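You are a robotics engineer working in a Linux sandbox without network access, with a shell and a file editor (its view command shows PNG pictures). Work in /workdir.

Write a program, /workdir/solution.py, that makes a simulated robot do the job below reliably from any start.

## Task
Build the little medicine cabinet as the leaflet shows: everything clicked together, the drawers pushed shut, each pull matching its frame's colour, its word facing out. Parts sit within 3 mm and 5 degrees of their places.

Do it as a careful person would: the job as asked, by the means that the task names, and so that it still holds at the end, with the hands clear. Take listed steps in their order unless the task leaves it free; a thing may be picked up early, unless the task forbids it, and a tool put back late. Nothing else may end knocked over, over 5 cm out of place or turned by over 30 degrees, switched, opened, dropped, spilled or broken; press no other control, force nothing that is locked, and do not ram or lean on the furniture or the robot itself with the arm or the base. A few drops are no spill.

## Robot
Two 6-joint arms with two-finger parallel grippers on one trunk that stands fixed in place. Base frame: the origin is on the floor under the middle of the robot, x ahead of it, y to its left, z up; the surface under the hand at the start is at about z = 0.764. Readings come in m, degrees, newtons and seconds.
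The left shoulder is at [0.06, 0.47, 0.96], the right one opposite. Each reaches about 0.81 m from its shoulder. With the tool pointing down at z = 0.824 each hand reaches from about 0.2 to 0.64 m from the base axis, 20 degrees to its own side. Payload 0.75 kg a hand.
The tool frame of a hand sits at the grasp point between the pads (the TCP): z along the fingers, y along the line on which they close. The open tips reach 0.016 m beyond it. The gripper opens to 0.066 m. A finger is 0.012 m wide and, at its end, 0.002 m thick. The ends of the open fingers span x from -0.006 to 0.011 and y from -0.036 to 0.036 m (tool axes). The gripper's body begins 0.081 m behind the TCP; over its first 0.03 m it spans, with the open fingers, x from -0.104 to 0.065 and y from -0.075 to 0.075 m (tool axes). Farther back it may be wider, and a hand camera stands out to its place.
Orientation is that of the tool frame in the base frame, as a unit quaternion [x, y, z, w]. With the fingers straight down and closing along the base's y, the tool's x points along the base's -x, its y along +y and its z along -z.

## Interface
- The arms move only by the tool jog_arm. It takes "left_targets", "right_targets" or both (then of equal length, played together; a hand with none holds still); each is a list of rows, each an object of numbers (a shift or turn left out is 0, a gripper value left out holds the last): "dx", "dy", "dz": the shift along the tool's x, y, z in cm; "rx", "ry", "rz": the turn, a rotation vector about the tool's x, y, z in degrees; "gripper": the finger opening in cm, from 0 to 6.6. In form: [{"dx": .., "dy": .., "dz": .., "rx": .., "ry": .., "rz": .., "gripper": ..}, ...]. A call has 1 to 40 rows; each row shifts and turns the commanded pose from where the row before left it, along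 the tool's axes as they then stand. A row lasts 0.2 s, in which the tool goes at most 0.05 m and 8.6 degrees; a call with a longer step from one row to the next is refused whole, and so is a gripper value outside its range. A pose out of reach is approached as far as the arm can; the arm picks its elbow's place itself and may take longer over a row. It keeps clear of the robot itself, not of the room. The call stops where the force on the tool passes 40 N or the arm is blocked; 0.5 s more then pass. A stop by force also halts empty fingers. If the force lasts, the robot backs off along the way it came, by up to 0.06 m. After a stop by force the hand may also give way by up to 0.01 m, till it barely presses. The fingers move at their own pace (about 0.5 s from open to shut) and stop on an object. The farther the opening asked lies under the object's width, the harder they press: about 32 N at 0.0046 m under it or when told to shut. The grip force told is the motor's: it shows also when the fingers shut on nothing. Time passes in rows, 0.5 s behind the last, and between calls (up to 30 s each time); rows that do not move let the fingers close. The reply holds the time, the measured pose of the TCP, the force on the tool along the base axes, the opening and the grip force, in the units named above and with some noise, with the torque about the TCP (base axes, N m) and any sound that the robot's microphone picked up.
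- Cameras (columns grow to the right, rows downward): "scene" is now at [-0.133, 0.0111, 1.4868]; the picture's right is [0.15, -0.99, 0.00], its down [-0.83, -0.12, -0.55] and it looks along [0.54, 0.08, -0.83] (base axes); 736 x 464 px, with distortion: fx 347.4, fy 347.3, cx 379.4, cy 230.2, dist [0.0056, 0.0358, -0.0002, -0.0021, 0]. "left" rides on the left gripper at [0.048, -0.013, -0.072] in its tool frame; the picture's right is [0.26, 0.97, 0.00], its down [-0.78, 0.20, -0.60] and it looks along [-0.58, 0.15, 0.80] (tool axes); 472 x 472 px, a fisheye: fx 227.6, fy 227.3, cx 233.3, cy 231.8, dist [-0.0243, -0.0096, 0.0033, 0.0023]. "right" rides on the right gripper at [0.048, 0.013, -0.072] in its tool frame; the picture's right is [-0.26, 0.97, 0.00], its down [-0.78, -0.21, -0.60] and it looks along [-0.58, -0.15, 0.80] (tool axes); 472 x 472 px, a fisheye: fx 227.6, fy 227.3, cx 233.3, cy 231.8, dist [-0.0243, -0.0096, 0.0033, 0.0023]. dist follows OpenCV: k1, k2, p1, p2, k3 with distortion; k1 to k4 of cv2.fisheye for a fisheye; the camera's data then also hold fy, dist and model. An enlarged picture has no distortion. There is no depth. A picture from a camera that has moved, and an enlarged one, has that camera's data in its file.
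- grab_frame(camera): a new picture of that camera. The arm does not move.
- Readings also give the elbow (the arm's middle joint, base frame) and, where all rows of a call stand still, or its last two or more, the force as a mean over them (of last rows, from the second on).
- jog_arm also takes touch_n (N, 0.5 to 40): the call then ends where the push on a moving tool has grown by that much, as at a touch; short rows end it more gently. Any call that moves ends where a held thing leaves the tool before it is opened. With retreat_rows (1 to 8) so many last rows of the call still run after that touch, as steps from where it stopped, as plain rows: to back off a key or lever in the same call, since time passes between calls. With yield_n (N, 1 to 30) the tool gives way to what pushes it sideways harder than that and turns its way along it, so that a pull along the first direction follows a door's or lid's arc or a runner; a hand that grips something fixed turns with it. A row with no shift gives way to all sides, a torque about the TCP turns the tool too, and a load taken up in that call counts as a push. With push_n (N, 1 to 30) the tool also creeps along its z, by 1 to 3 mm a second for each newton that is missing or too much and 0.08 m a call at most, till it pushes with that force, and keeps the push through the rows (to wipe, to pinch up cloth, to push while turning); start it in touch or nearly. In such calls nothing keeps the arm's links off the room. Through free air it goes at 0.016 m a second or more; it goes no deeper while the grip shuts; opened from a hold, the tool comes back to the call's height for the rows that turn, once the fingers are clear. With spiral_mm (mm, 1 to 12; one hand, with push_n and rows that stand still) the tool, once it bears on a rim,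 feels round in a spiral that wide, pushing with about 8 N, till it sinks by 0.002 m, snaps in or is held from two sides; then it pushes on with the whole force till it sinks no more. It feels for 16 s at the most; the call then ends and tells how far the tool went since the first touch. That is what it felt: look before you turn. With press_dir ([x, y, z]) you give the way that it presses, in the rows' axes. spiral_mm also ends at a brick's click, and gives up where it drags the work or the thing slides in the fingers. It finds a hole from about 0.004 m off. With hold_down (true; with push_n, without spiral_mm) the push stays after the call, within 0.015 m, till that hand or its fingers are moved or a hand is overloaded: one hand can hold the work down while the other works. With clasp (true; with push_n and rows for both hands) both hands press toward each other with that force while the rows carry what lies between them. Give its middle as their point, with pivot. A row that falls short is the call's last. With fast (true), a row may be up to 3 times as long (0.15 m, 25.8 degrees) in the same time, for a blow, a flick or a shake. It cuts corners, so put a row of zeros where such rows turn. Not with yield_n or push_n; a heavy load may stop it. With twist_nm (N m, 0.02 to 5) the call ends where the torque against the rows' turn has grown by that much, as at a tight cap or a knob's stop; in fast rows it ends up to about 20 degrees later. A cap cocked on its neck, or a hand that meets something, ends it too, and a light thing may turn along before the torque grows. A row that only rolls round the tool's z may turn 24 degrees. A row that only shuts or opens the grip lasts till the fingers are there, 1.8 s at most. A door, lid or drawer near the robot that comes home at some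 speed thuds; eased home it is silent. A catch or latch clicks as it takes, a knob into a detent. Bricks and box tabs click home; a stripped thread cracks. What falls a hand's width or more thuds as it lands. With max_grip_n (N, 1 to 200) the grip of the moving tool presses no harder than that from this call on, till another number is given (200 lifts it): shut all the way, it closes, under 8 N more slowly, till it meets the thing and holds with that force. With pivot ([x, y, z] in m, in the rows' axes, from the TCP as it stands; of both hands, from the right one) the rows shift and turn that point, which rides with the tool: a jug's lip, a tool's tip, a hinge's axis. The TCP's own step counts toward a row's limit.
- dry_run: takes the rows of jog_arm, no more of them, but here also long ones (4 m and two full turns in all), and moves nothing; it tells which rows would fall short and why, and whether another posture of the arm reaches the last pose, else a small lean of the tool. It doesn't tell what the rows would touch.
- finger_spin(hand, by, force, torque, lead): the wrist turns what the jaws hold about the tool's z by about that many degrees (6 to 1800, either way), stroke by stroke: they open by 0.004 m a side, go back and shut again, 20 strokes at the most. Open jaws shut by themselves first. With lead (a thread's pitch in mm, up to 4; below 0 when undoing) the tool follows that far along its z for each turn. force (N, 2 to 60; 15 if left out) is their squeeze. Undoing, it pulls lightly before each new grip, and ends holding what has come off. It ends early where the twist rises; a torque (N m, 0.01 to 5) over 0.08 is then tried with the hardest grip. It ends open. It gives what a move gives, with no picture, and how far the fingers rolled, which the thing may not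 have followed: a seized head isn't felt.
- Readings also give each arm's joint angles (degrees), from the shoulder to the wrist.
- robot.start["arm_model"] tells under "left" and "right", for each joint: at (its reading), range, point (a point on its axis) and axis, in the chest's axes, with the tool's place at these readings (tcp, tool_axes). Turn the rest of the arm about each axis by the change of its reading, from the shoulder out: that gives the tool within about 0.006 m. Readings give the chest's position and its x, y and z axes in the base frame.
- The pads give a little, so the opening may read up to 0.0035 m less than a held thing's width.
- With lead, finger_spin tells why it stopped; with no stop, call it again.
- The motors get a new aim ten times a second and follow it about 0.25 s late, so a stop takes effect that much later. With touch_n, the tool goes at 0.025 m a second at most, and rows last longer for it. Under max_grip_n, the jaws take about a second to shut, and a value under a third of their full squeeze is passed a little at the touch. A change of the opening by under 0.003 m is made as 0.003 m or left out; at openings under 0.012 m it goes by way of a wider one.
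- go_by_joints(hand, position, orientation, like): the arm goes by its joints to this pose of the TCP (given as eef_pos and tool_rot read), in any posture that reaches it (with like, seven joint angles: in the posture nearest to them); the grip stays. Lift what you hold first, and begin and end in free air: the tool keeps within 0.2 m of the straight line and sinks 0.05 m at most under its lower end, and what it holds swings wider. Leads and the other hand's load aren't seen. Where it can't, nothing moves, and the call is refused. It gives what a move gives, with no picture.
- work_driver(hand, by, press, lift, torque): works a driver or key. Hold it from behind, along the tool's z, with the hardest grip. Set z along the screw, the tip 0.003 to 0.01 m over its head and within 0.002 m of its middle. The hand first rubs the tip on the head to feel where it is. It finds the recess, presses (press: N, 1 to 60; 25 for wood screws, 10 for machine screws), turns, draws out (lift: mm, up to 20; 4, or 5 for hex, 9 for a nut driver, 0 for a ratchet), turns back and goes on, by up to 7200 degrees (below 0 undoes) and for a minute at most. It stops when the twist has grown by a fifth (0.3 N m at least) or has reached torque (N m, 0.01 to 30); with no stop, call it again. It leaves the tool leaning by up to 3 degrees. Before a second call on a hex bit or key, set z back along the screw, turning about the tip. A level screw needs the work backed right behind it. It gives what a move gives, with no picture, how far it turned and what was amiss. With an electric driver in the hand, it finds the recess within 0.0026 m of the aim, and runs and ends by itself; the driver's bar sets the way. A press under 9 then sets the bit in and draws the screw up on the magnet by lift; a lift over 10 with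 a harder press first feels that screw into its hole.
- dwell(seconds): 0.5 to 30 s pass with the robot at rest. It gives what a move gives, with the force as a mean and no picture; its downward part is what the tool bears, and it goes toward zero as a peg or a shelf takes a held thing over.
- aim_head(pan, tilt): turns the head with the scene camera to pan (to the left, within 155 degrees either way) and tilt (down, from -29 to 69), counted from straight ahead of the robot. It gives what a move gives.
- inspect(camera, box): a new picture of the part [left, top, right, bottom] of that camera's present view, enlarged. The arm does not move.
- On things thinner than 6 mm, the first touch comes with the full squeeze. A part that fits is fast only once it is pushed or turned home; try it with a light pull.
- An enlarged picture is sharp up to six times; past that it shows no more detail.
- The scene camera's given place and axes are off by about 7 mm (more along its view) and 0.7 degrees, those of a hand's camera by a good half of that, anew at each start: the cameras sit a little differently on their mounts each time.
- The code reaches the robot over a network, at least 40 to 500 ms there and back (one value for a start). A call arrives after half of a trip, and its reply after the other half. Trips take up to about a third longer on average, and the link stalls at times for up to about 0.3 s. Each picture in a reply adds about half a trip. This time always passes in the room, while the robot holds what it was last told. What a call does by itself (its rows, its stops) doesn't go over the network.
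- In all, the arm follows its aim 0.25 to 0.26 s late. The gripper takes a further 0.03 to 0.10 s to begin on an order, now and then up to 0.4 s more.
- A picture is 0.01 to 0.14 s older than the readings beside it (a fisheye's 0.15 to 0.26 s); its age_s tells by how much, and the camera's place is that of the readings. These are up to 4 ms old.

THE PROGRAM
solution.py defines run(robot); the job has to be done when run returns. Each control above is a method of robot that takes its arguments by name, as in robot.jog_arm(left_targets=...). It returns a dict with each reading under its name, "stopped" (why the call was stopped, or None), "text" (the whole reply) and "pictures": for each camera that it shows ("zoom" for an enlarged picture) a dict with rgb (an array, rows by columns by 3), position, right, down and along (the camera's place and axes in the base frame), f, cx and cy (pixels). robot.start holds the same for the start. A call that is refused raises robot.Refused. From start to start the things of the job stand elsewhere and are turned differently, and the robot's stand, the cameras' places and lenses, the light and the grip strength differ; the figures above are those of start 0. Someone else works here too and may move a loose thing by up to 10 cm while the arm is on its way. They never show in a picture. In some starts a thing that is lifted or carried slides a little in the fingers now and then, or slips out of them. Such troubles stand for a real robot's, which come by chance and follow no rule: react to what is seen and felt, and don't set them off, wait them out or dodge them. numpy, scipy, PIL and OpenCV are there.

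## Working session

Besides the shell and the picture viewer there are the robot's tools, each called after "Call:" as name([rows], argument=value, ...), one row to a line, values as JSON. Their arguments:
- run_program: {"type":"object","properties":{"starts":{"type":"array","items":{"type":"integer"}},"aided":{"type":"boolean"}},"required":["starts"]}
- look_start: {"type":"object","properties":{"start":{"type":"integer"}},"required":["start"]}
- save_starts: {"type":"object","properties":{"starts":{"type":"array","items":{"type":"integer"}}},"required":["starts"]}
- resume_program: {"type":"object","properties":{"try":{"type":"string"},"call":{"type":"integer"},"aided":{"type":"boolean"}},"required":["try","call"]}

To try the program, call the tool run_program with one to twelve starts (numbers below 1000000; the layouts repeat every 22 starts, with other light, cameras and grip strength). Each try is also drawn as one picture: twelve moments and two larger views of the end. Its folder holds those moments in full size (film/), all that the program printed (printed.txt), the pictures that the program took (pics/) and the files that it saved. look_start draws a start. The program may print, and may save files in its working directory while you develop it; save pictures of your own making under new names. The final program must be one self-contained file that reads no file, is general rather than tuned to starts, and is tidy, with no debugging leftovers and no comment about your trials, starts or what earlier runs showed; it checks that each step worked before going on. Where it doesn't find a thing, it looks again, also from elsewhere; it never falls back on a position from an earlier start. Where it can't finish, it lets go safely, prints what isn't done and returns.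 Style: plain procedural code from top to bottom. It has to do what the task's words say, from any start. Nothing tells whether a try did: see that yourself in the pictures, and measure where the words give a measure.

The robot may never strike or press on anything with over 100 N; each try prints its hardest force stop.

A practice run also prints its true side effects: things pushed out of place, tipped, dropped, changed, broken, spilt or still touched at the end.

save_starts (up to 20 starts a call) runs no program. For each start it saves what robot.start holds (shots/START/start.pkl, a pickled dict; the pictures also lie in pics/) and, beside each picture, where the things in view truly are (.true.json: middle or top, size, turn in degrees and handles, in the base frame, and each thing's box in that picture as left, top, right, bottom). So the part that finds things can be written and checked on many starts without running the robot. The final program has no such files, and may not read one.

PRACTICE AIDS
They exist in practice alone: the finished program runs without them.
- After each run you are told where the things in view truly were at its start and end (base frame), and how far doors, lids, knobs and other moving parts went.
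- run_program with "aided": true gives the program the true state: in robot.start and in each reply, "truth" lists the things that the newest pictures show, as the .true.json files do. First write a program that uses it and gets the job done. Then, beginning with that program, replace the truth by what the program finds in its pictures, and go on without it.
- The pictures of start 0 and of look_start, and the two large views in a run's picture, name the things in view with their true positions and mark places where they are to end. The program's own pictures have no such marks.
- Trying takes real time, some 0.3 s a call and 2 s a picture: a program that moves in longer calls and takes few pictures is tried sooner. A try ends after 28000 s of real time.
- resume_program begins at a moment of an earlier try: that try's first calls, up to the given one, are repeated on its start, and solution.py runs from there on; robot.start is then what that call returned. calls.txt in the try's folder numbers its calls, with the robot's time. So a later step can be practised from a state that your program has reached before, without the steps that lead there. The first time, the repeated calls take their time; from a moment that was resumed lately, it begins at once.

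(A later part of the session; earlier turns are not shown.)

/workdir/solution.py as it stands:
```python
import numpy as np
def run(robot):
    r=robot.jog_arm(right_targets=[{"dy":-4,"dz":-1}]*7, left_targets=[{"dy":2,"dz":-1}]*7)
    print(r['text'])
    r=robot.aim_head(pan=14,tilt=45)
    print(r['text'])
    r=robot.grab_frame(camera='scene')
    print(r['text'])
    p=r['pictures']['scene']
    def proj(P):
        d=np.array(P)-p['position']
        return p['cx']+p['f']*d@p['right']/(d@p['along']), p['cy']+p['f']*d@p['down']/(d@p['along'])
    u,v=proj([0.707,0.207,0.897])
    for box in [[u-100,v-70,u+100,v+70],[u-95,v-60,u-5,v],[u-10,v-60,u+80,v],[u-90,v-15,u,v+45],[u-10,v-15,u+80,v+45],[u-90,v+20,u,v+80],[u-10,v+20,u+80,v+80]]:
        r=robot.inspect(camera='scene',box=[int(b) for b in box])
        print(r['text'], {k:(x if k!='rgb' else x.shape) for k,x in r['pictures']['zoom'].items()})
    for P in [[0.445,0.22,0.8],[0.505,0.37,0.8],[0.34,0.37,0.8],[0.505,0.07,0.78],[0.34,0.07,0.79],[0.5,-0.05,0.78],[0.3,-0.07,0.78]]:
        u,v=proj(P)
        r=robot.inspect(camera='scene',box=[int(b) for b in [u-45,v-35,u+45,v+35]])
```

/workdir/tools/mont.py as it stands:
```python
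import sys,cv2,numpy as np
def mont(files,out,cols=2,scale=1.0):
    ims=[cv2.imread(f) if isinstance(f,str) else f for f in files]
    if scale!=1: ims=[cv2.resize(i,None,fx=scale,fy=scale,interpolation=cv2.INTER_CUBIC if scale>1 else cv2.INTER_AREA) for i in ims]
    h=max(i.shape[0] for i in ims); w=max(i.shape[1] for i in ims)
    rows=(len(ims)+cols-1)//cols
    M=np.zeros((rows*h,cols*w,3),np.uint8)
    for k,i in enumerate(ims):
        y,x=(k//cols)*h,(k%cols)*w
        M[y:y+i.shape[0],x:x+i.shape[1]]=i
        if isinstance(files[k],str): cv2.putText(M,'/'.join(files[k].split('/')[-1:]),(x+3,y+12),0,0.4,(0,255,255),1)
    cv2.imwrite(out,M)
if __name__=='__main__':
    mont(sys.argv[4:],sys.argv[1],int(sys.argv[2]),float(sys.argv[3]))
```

View /workdir/out/a.png

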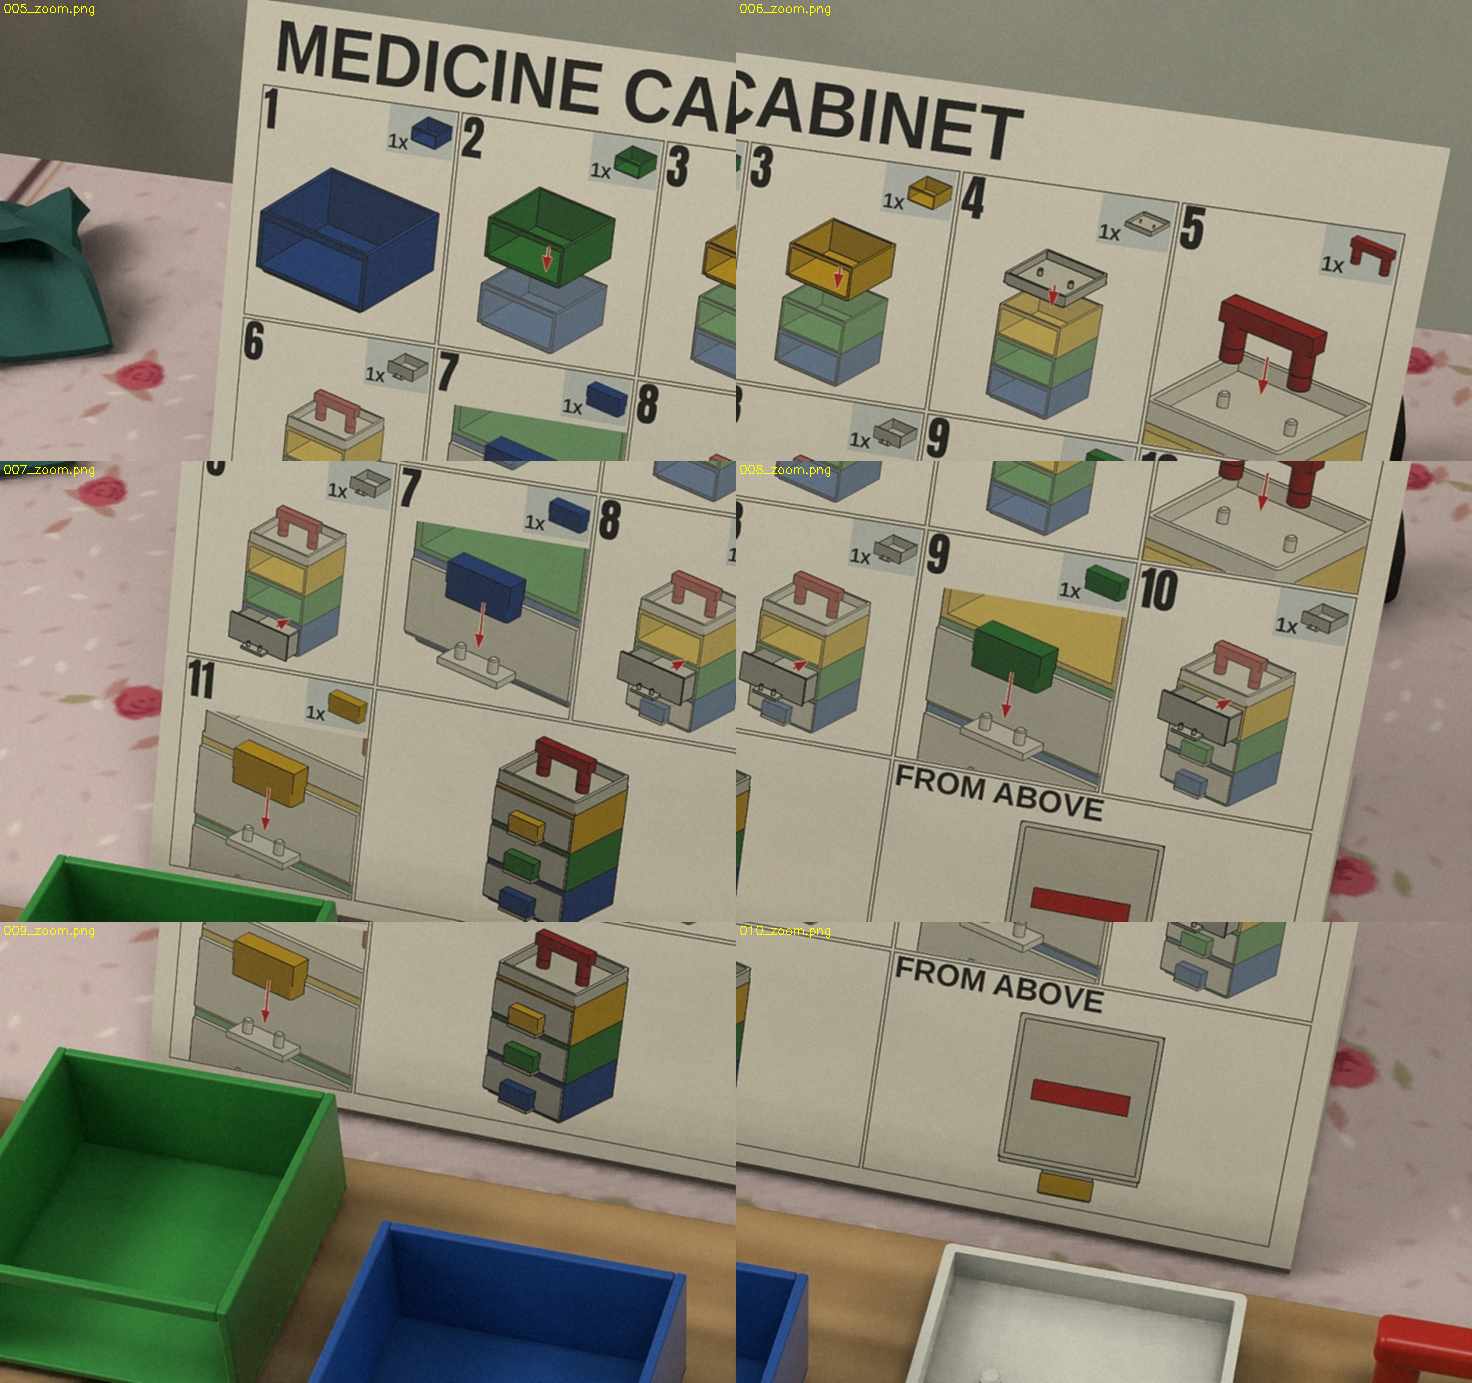

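View /workdir/out/b.png

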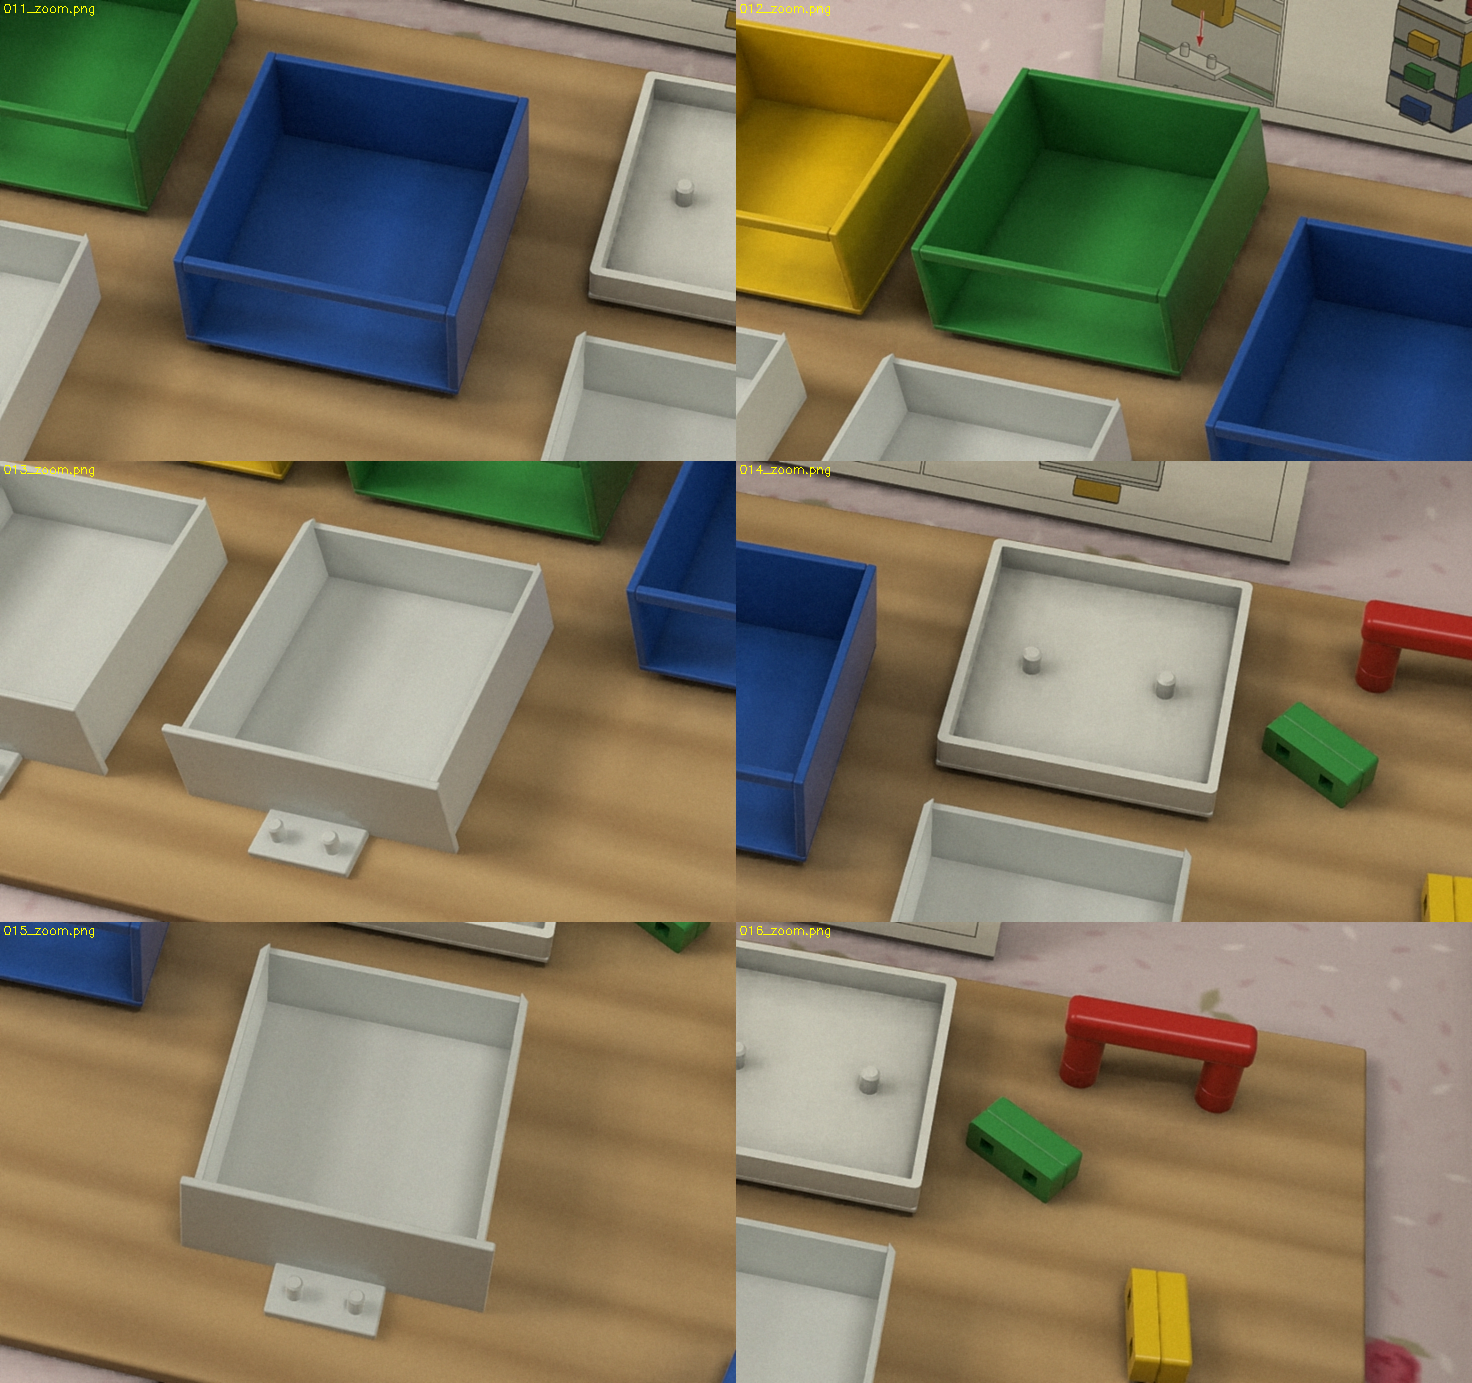

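Call:
save_starts(starts=[22,23,24,25,26,27,28,29,30,31,32,33,34,35,36,37,38,39,40,41])

```text
shots/22: start.pkl, pics/000_scene.true.json, pics/000_right.true.json, pics/000_left.true.json
shots/23: start.pkl, pics/000_scene.true.json, pics/000_right.true.json, pics/000_left.true.json
shots/24: start.pkl, pics/000_scene.true.json, pics/000_right.true.json, pics/000_left.true.json
shots/25: start.pkl, pics/000_scene.true.json, pics/000_right.true.json, pics/000_left.true.json
shots/26: start.pkl, pics/000_scene.true.json, pics/000_right.true.json, pics/000_left.true.json
shots/27: start.pkl, pics/000_scene.true.json, pics/000_right.true.json, pics/000_left.true.json
shots/28: start.pkl, pics/000_scene.true.json, pics/000_right.true.json, pics/000_left.true.json
shots/29: start.pkl, pics/000_scene.true.json, pics/000_right.true.json, pics/000_left.true.json
shots/30: start.pkl, pics/000_scene.true.json, pics/000_right.true.json, pics/000_left.true.json
shots/31: start.pkl, pics/000_scene.true.json, pics/000_right.true.json, pics/000_left.true.json
shots/32: start.pkl, pics/000_scene.true.json, pics/000_right.true.json, pics/000_left.true.json
shots/33: start.pkl, pics/000_scene.true.json, pics/000_right.true.json, pics/000_left.true.json
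shots/34: start.pkl, pics/000_scene.true.json, pics/000_right.true.json, pics/000_left.true.json
shots/35: start.pkl, pics/000_scene.true.json, pics/000_right.true.json, pics/000_left.true.json
shots/36: start.pkl, pics/000_scene.true.json, pics/000_right.true.json, pics/000_left.true.json
shots/37: start.pkl, pics/000_scene.true.json, pics/000_right.true.json, pics/000_left.true.json
shots/38: start.pkl, pics/000_scene.true.json, pics/000_right.true.json, pics/000_left.true.json
shots/39: start.pkl, pics/000_scene.true.json, pics/000_right.true.json, pics/000_left.true.json
shots/40: start.pkl, pics/000_scene.true.json, pics/000_right.true.json, pics/000_left.true.json
shots/41: start.pkl, pics/000_scene.true.json, pics/000_right.true.json, pics/000_left.true.json
```

```bash
cd /workdir; cat > tools/tab.py <<'E'
import json,pickle,sys,numpy as np
for s in map(int,sys.argv[1:]):
    seen={}
    for c in ['scene','right','left']:
        d=json.load(open(f'shots/{s}/pics/000_{c}.true.json'))
        for t in d['things']:
            seen[(t['name'],tuple(t['centre']))]=t
    b=[t for t in seen.values() if t['name']=='blue drawer frame'][0]
    o=np.array(b['centre'])
    out=f"{s}: blue {b['centre']} {b['yaw']} |"
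    for k,t in sorted(seen.items()):
        if t['name'] in('blue drawer frame','medicine cabinet leaflet','medicine cabinet kit board'): continue
        d=(np.array(t['centre'])-o)*1000
        nm=''.join(w[0] for w in t['name'].split())
        out+=f" {nm}({d[0]:.0f},{d[1]:.0f},{t['yaw']:.0f}"+(f",t{t['tilt']}" if t['tilt']!=(90 if 'pull' in t['name'] else 0) else '')+")"
    print(out)
E
python3 tools/tab.py $(seq 0 19) 22 23 24 25 26; python3 tools/mont.py out/a.png 3 0.8 $(for i in 2 3 4 5 6 7 8 9 10 11 12 13; do echo shots/$i/pics/000_scene.png; done)
```

```text
0: blue [0.445, 0.22, 0.801] -90.0 | bdp(-171,-296,165) ct(60,-150,-90) ch(95,-290,-90) gdf(60,150,-90) gdp(43,-244,57) sd(-105,-150,-90) sd(-105,150,-90) sd(-105,295,-90) ydf(60,295,-90) ydp(-31,-302,6)
1: blue [0.443, 0.213, 0.801] -90.0 | bdp(-70,-337,134) ct(60,-150,-90) ch(95,-290,-90) gdf(60,150,-90) gdp(-70,-236,-29) sd(-105,-150,-90) sd(-105,150,-90) sd(-104,295,-90) ydf(60,295,-90) ydp(-165,-325,81)
2: blue [0.445, 0.22, 0.801] -90.0 | bdp(-41,-337,158) ct(51,-159,-143) ch(95,-290,-90) gdf(60,150,-90) gdp(27,-311,61) sd(-111,-160,7) sd(-105,150,-90) sd(-104,295,-90) ydf(60,295,-90) ydp(-183,-310,-102)
3: blue [0.445, 0.22, 0.801] -90.0 | bdp(-26,-263,-48) ct(60,-150,-90) ch(95,-290,-90) gdf(60,150,-90) gdp(42,-328,-54) sd(-105,-150,-90) sd(-105,150,-90) sd(-105,295,-90) ydf(60,295,-90) ydp(-162,-314,108)
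4: blue [0.445, 0.12, 0.801] -90.0 | bdp(-52,-199,136) ct(60,-150,-90) ch(95,-290,-90) gdf(60,150,-90) gdp(0,-248,76) sd(-143,-176,-178) sd(-105,150,-90) sd(-105,295,-90) ydf(60,295,-90) ydp(-139,-303,-108)
5: blue [0.445, 0.22, 0.801] -90.0 | bdp(-34,-158,1) ct(60,-150,-90) ch(95,-290,-90) gdf(60,150,-90) gdp(-35,-200,-4) sd(-154,-176,176) sd(-105,150,-90) sd(-105,295,-90) ydf(60,295,-90) ydp(-41,-291,116)
6: blue [0.439, 0.227, 0.801] -90.0 | bdp(-116,-359,25) ct(0,-148,177) ch(94,-290,-90) gdf(60,150,-90) gdp(-42,-301,-153) sd(-157,-175,-172) sd(-105,150,-90) sd(-104,295,-90) ydf(60,295,-90) ydp(52,-307,-61)
7: blue [0.443, 0.222, 0.801] -90.0 | bdp(-69,-325,-123) ct(60,-150,-90) ch(95,-290,-90) gdf(60,150,-90) gdp(-30,-273,157) sd(-136,-162,63) sd(-104,150,-90) sd(-104,295,-90) ydf(60,295,-90) ydp(-117,-342,-96)
8: blue [0.445, 0.12, 0.801] -90.0 | bdp(-22,-325,-15) ct(62,-159,14) ch(95,-290,-90) gdf(60,150,-90) gdp(-124,-257,134) sd(-105,-150,-90) sd(-105,150,-90) sd(-105,295,-90) ydf(60,295,-90) ydp(-103,-313,-166)
9: blue [0.445, 0.22, 0.801] -90.0 | bdp(-76,-286,-90) ct(60,-150,-90) ch(95,-290,-90) gdf(60,150,-90) gdp(-25,-346,49) sd(-121,-163,-20) sd(-105,150,-90) sd(-105,295,-90) ydf(60,295,-90) ydp(-136,-351,-164)
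10: blue [0.445, 0.12, 0.801] -90.0 | bdp(-100,-261,-147) ct(60,-150,-90) ch(95,-290,-90) gdf(60,150,-90) gdp(26,-310,-147) sd(-105,-150,-90) sd(-105,150,-90) sd(-105,295,-90) ydf(60,295,-90) ydp(-141,-312,-14)
11: blue [0.445, 0.22, 0.801] -90.0 | bdp(-37,-339,-85) ct(60,-150,-90) ch(95,-290,-90) gdf(60,150,-90) gdp(38,-353,-33) sd(-111,-170,-132) sd(-105,150,-90) sd(-104,295,-90) ydf(60,295,-90) ydp(-132,-358,85)
12: blue [0.445, 0.22, 0.801] -90.0 | bdp(-17,-245,-4) ct(60,-150,-90) ch(95,-290,-90) gdf(60,150,-90) gdp(-24,-290,38) sd(-116,-182,176) sd(-105,150,-90) sd(-105,295,-90) ydf(60,295,-90) ydp(-135,-331,-23)
13: blue [0.437, 0.217, 0.801] -90.0 | bdp(-170,-250,-38) ct(60,-150,-90) ch(95,-290,-90) gdf(60,150,-90) gdp(-24,-332,140) sd(-105,-150,-90) sd(-105,150,-90) sd(-105,295,-90) ydf(60,295,-90) ydp(-88,-313,77)
14: blue [0.445, 0.12, 0.801] -90.0 | bdp(-178,-245,62) ct(60,-150,-90) ch(95,-290,-90) gdf(60,150,-90) gdp(46,-258,-123) sd(-105,-150,-90) sd(-105,150,-90) sd(-105,295,-90) ydf(60,295,-90) ydp(58,-321,-91)
15: blue [0.445, 0.12, 0.801] -90.0 | bdp(-50,-258,119) ct(59,-173,-86) ch(95,-290,-90) gdf(60,150,-90) gdp(45,-288,23) sd(-105,-150,-90) sd(-105,150,-90) sd(-105,295,-90) ydf(60,295,-90) ydp(-74,-344,140)
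16: blue [0.445, 0.22, 0.801] -90.0 | bdp(-168,-278,-157) ct(60,-150,-90) ch(95,-290,-90) gdf(60,150,-90) gdp(57,-277,-66) sd(-105,150,-90) sd(-104,295,-90) sd(-88,-145,-94) ydf(60,295,-90) ydp(-87,-308,102)
17: blue [0.445, 0.22, 0.801] -90.0 | bdp(19,-274,123) ct(60,-150,-90) ch(95,-290,-90) gdf(60,150,-90) gdp(0,-340,22) sd(-105,-150,-90) sd(-105,150,-90) sd(-104,295,-90) ydf(60,295,-90) ydp(-139,-252,52)
18: blue [0.442, 0.224, 0.801] -90.0 | bdp(-7,-350,169) ct(60,-151,-90) ch(94,-291,-90) gdf(60,149,-90) gdp(-67,-355,-117) sd(-109,-174,123) sd(-104,150,-90) sd(-104,295,-90) ydf(61,294,-90) ydp(-136,-317,-139)
19: blue [0.445, 0.22, 0.801] -90.0 | bdp(-57,-349,76) ct(60,-150,-90) ch(95,-290,-90) gdf(60,150,-90) gdp(-184,-332,75) sd(-105,-150,-90) sd(-105,150,-90) sd(-104,295,-90) ydf(60,295,-90) ydp(-162,-249,2)
22: blue [0.445, 0.22, 0.801] -90.0 | bdp(-171,-296,165) ct(60,-150,-90) ch(95,-290,-90) gdf(60,150,-90) gdp(43,-244,57) sd(-105,-150,-90) sd(-105,150,-90) sd(-104,295,-90) ydf(60,295,-90) ydp(-31,-302,6)
23: blue [0.443, 0.213, 0.801] -90.0 | bdp(-70,-337,134) ct(60,-150,-90) ch(95,-290,-90) gdf(60,150,-90) gdp(-70,-236,-29) sd(-105,-150,-90) sd(-105,150,-90) sd(-104,295,-90) ydf(60,295,-90) ydp(-165,-325,81)Traceback (most recent call last):
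  File "/workdir/tools/tab.py", line 15, in <module>
    out+=f" {nm}({d[0]:.0f},{d[1]:.0f},{t['yaw']:.0f}"+(f",t{t['tilt']}" if t['tilt']!=(90 if 'pull' in t['name'] else 0) else '')+")"
                                        ~^^^^^^^
KeyError: 'yaw'
```

View /workdir/out/a.png

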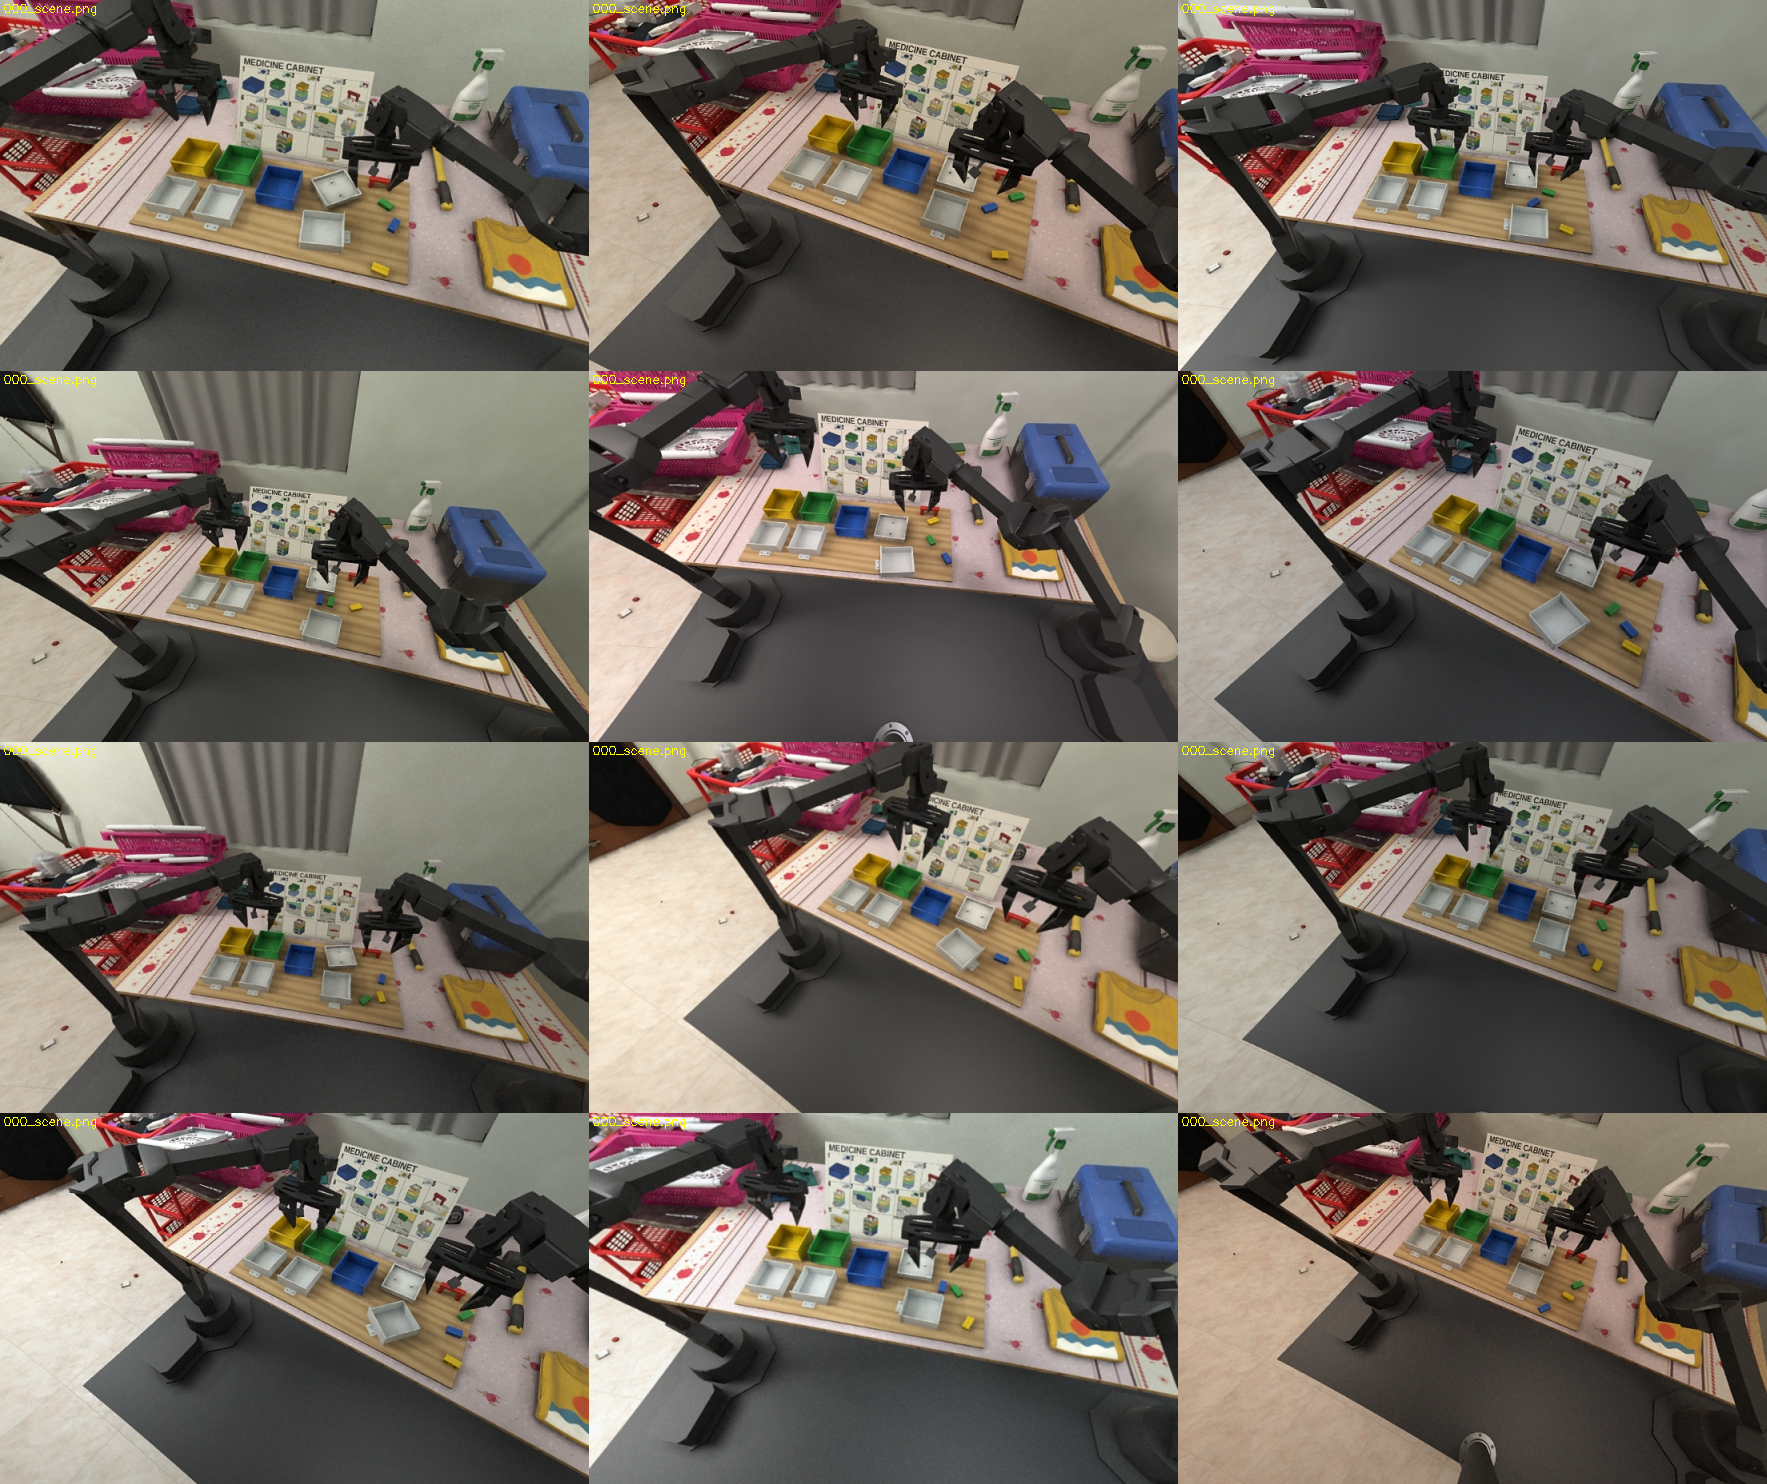

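```bash
cd /workdir
cat > xlib.py <<'E'
import numpy as np, cv2, pickle
from scipy.spatial.transform import Rotation as Rot
np.set_printoptions(precision=4,suppress=True,linewidth=160)
DOWN=np.diag([-1.,1,-1])
def rv(v): return Rot.from_rotvec(v,degrees=True).as_matrix()
def vr(R): return Rot.from_matrix(R).as_rotvec(degrees=True)
def T(p,R=np.eye(3)):
    M=np.eye(4);M[:3,:3]=R;M[:3,3]=p;return M
inv=np.linalg.inv
class S: pass
def init(robot):
    S.robot=robot;S.r=dict(robot.start);S.cmd={h:meas(h) for h in('left','right')};S.log=[];S.n=0
def meas(h): return T(S.r[h+'_eef_pos'],Rot.from_quat(S.r[h+'_tool_rot']).as_matrix())
def upd(r,tag=''):
    S.r.update(r);S.n+=1
    S.log.append({k:v for k,v in r.items()}|{'tag':tag,'cmd':{h:S.cmd[h].copy() for h in S.cmd}})
    return r
def rows_to(A,B,step=0.04,ang=8,n=None):
    d=B[:3,3]-A[:3,3];w=vr(A[:3,:3].T@B[:3,:3])
    n=n or int(max(1,np.ceil(np.linalg.norm(d)/step),np.ceil(np.linalg.norm(w)/ang)))
    rows=[];R=A[:3,:3]
    for i in range(n):
        t=R.T@d/n*100
        rows.append(dict(zip(('dx','dy','dz','rx','ry','rz'),map(float,[*t,*(w/n)]))))
        R=R@rv(w/n)
    return rows
def go(h,B,step=0.04,ang=8,grip=None,still=0,**kw):
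    rows=rows_to(S.cmd[h],B,step,ang)+[{} for _ in range(still)]
    if grip is not None: rows[0]['gripper']=grip
    S.cmd[h]=B.copy()
    for i in range(0,len(rows),40):
        r=upd(S.robot.jog_arm(**{h+'_targets':rows[i:i+40]},**kw))
        if r['stopped']: print('STOP',r['stopped']);S.cmd[h]=meas(h);break
    return r
def grip(h,g,**kw): return upd(S.robot.jog_arm(**{h+'_targets':[{'gripper':g}]},**kw))
def err(A,B): return np.r_[(B[:3,3]-A[:3,3])*1000,vr(B[:3,:3]@A[:3,:3].T)]
def show(h,tag=''):
    print(tag,'t=%.1f'%S.r['time_s'],'pos',meas(h)[:3,3],'meas-cmd',np.round(err(S.cmd[h],meas(h)),1),'F',S.r[h+'_wrist_force'],'gap',S.r[h+'_finger_gap'],S.r[h+'_grip_force'])
def extra(r):
    keys=('time_s','left_','right_','chest','head pan')
    return ' | '.join(l for l in r['text'].split('\n') if not l.startswith(keys))
def settle(h,B,n=3,tol=1.0):
    for i in range(n):
        M=meas(h);e=err(M,B)
        if np.linalg.norm(e[:3])<tol and np.linalg.norm(e[3:])<0.5:break
        C=S.cmd[h];go(h,T(C[:3,3]+e[:3]/1000,rv(e[3:])@C[:3,:3]))
def pic(c,tag=''): return upd(S.robot.grab_frame(camera=c),tag)['pictures'][c]
def zoom(c,box,tag=''): return upd(S.robot.inspect(camera=c,box=[int(round(b)) for b in box]),tag)['pictures']['zoom']
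def proj(p,P):
    d=np.atleast_2d(P)-p['position'];x,y,z=d@p['right'],d@p['down'],d@p['along']
    if p.get('model')=='fisheye':
        r=np.hypot(x,y);t=np.arctan2(r,z);k=p['dist'];td=t*(1+k[0]*t**2+k[1]*t**4+k[2]*t**6+k[3]*t**8)
        a,b=x*td/r,y*td/r
    else:
        a,b=x/z,y/z
        if 'dist' in p:
            k=p['dist'];r2=a*a+b*b;s=1+k[0]*r2+k[1]*r2**2+k[4]*r2**3
            a,b=a*s+2*k[2]*a*b+k[3]*(r2+2*a*a),b*s+k[2]*(r2+2*b*b)+2*k[3]*a*b
    return np.c_[p['cx']+p['f']*a,p['cy']+p.get('fy',p['f'])*b]
def tool(yaw=0,pitch=0,roll=0):
    "pitch>0: fingers lean to point ahead (+x)"
    return rv([0,0,yaw])@rv([0,-pitch,0])@rv([roll,0,0])@DOWN
def dump(name='log.pkl'): pickle.dump(S.log,open(name,'wb'))
E
cat > e1.py <<'E'
def run(robot):
    init(robot)
    go('right',T([0.35,-0.28,1.05],DOWN));show('right')
    for i in range(3):
        r=go('right',S.cmd['right']);show('right','zero')
    print(extra(r), list(r.keys()))
    B=T([0.38,0.22,0.92],DOWN)
    go('left',B);show('left');settle('left',B);show('left')
    for d in [(1,0,0)]*5+[(-1,0,0)]*8+[(0,1,0)]*5+[(0,-1,0)]*8+[(0,0,1)]*6+[(0,0,-1)]*10:
        C=S.cmd['left'].copy();C[:3,3]+=np.array(d)*0.002
        go('left',C);show('left',str(d))
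    pic('left');
    z=zoom('left',[100,100,372,372]);print({k:v for k,v in z.items() if k!='rgb'},z['rgb'].shape)
    z=zoom('left',[20,20,180,180]);print({k:v for k,v in z.items() if k!='rgb'},z['rgb'].shape)
    z=zoom('left',[200,150,280,230]);print({k:v for k,v in z.items() if k!='rgb'},z['rgb'].shape)
    print(S.r['truth'])
    dump()
E
cat xlib.py e1.py > solution.py
```

```text
(no output)
```

Call:
run_program(starts=[0], aided=true)

```text
start 0: the program ran to its end; ended at 45 s after 54 calls; force stops 0; side effects: none; picture: runs/005_start0/film.png
truly, at the start (base frame, m): blue drawer frame middle [0.445, 0.22, 0.801], turned -90.0 degrees; small drawer middle [0.34, 0.515, 0.794], turned -90.0 degrees; small drawer middle [0.34, 0.37, 0.794], turned -90.0 degrees; small drawer middle [0.34, 0.07, 0.794], turned -90.0 degrees; green drawer frame middle [0.505, 0.37, 0.8], turned -90.0 degrees; yellow drawer frame middle [0.505, 0.515, 0.8], turned -90.0 degrees; cabinet top middle [0.505, 0.07, 0.783], turned -90.0 degrees; carrying handle middle [0.54, -0.07, 0.794], turned -90.0 degrees; blue drawer pull middle [0.274, -0.076, 0.781], turned 165.0 degrees; green drawer pull middle [0.488, -0.024, 0.781], turned 57.0 degrees; yellow drawer pull middle [0.414, -0.082, 0.781], turned 6.0 degrees; medicine cabinet kit board middle [0.415, 0.22, 0.768], turned -90.0 degrees; medicine cabinet leaflet middle [0.707, 0.207, 0.897], turned -92.0 degrees
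truly, at the end (base frame, m): blue drawer frame middle [0.445, 0.22, 0.801], turned -90.0 degrees; small drawer middle [0.34, 0.515, 0.794], turned -90.0 degrees; small drawer middle [0.34, 0.37, 0.794], turned -90.0 degrees; small drawer middle [0.34, 0.07, 0.794], turned -90.0 degrees; green drawer frame middle [0.505, 0.37, 0.8], turned -90.0 degrees; yellow drawer frame middle [0.505, 0.515, 0.8], turned -90.0 degrees; cabinet top middle [0.505, 0.07, 0.783], turned -90.0 degrees; carrying handle middle [0.54, -0.07, 0.794], turned -90.0 degrees; blue drawer pull middle [0.274, -0.076, 0.781], turned 165.0 degrees; green drawer pull middle [0.488, -0.024, 0.781], turned 57.0 degrees; yellow drawer pull middle [0.414, -0.082, 0.781], turned 6.0 degrees; medicine cabinet kit board middle [0.415, 0.22, 0.768], turned -90.0 degrees; yellow t-shirt middle [0.377, -0.427, 0.775], its own corners (two of the hem, then the upper outer ends) [[0.486, -0.4, 0.777], [0.485, -0.475, 0.772], [0.406, -0.494, 0.773], [0.406, -0.364, 0.775]], the middle of its top edge [0.488, -0.423, 0.773], 29% lying open; medicine cabinet leaflet middle [0.707, 0.207, 0.897], turned -92.0 degrees; right tool box catch middle [0.638, -0.427, 0.896], turned to 0.0 degrees (shut 0.0, open 100.0)
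truly, parts that move: right tool box catch turns from 0 (shut) to 100 (open) degrees: 0 at the start, 0 to 0 on the way, 0 at the end
3)
[{'name': 'blue drawer frame', 'centre': [0.445, 0.22, 0.801], 'size': [0.112, 0.116, 0.056], 'yaw': -90.0, 'tilt': 0, 'foot_top_z': [0.773, 0.829]}, {'name': 'small drawer', 'centre': [0.34, 0.515, 0.794], 'size': [0.11, 0.133, 0.042], 'yaw': -90.0, 'tilt': 0, 'foot_top_z': [0.773, 0.815]}, {'name': 'small drawer', 'centre': [0.34, 0.37, 0.794], 'size': [0.11, 0.133, 0.042], 'yaw': -90.0, 'tilt': 0, 'foot_top_z': [0.773, 0.815]}, {'name': 'small drawer', 'centre': [0.34, 0.07, 0.794], 'size': [0.11, 0.133, 0.042], 'yaw': -90.0, 'tilt': 0, 'foot_top_z': [0.773, 0.815]}, {'name': 'green drawer frame', 'centre': [0.505, 0.37, 0.8], 'size': [0.112, 0.116, 0.055], 'yaw': -90.0, 'tilt': 0, 'foot_top_z': [0.773, 0.828]}, {'name': 'yellow drawer frame', 'centre': [0.505, 0.515, 0.8], 'size': [0.112, 0.116, 0.055], 'yaw': -90.0, 'tilt': 0, 'foot_top_z': [0.773, 0.828]}, {'name': 'cabinet top', 'centre': [0.505, 0.07, 0.783], 'size': [0.112, 0.116, 0.021], 'yaw': -90.0, 'tilt': 0, 'foot_top_z': [0.773, 0.794]}, {'name': 'carrying handle', 'centre': [0.54, -0.07, 0.794], 'size': [0.076, 0.016, 0.042], 'yaw': -90.0, 'tilt': 0, 'foot_top_z': [0.773, 0.815]}, {'name': 'blue drawer pull', 'centre': [0.274, -0.076, 0.781], 'size': [0.042, 0.016, 0.021], 'yaw': 165.0, 'tilt': 90, 'foot_top_z': [0.773, 0.789]}, {'name': 'green drawer pull', 'centre': [0.488, -0.024, 0.781], 'size': [0.042, 0.016, 0.021], 'yaw': 57.0, 'tilt': 90, 'foot_top_z': [0.773, 0.789]}, {'name': 'yellow drawer pull', 'centre': [0.414, -0.082, 0.781], 'size': [0.042, 0.016, 0.021], 'yaw': 6.0, 'tilt': 90, 'foot_top_z': [0.773, 0.789]}, {'name': 'medicine cabinet kit board', 'centre':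 [0.415, 0.22, 0.768], 'size': [0.76, 0.34, 0.009], 'yaw': -90.0, 'tilt': 0, 'foot_top_z': [0.764, 0.773]}, {'name': 'yellow t-shirt', 'centre': [0.377, -0.427, 0.775], 'corners': [[0.48, -0.525, 0.766], [0.476, -0.334, 0.783], [0.281, -0.34, 0.782], [0.279, -0.517, 0.769]], 'top_z': 0.797, 'own_corners': [[0.486, -0.4, 0.777], [0.485, -0.475, 0.772], [0.406, -0.494, 0.773], [0.406, -0.364, 0.775]], 'lies_open': 0.29, 'neck': [0.488, -0.423, 0.773]}, {'name': 'medicine cabinet leaflet', 'centre': [0.707, 0.207, 0.897], 'size': [0.42, 0.193, 0.265], 'yaw': -92.0, 'tilt': 0, 'foot_top_z': [0.764, 1.029]}, {'name': 'right tool box catch', 'centre': [0.638, -0.427, 0.896], 'handles': [[0.638, -0.42, 0.913]], 'moves': 'turns', 'axis': [-1.0, 0.0, 0.0], 'pivot': [0.638, -0.433, 0.866], 'now': 0.0, 'shut_open': [0.0, 100.0]}]
```

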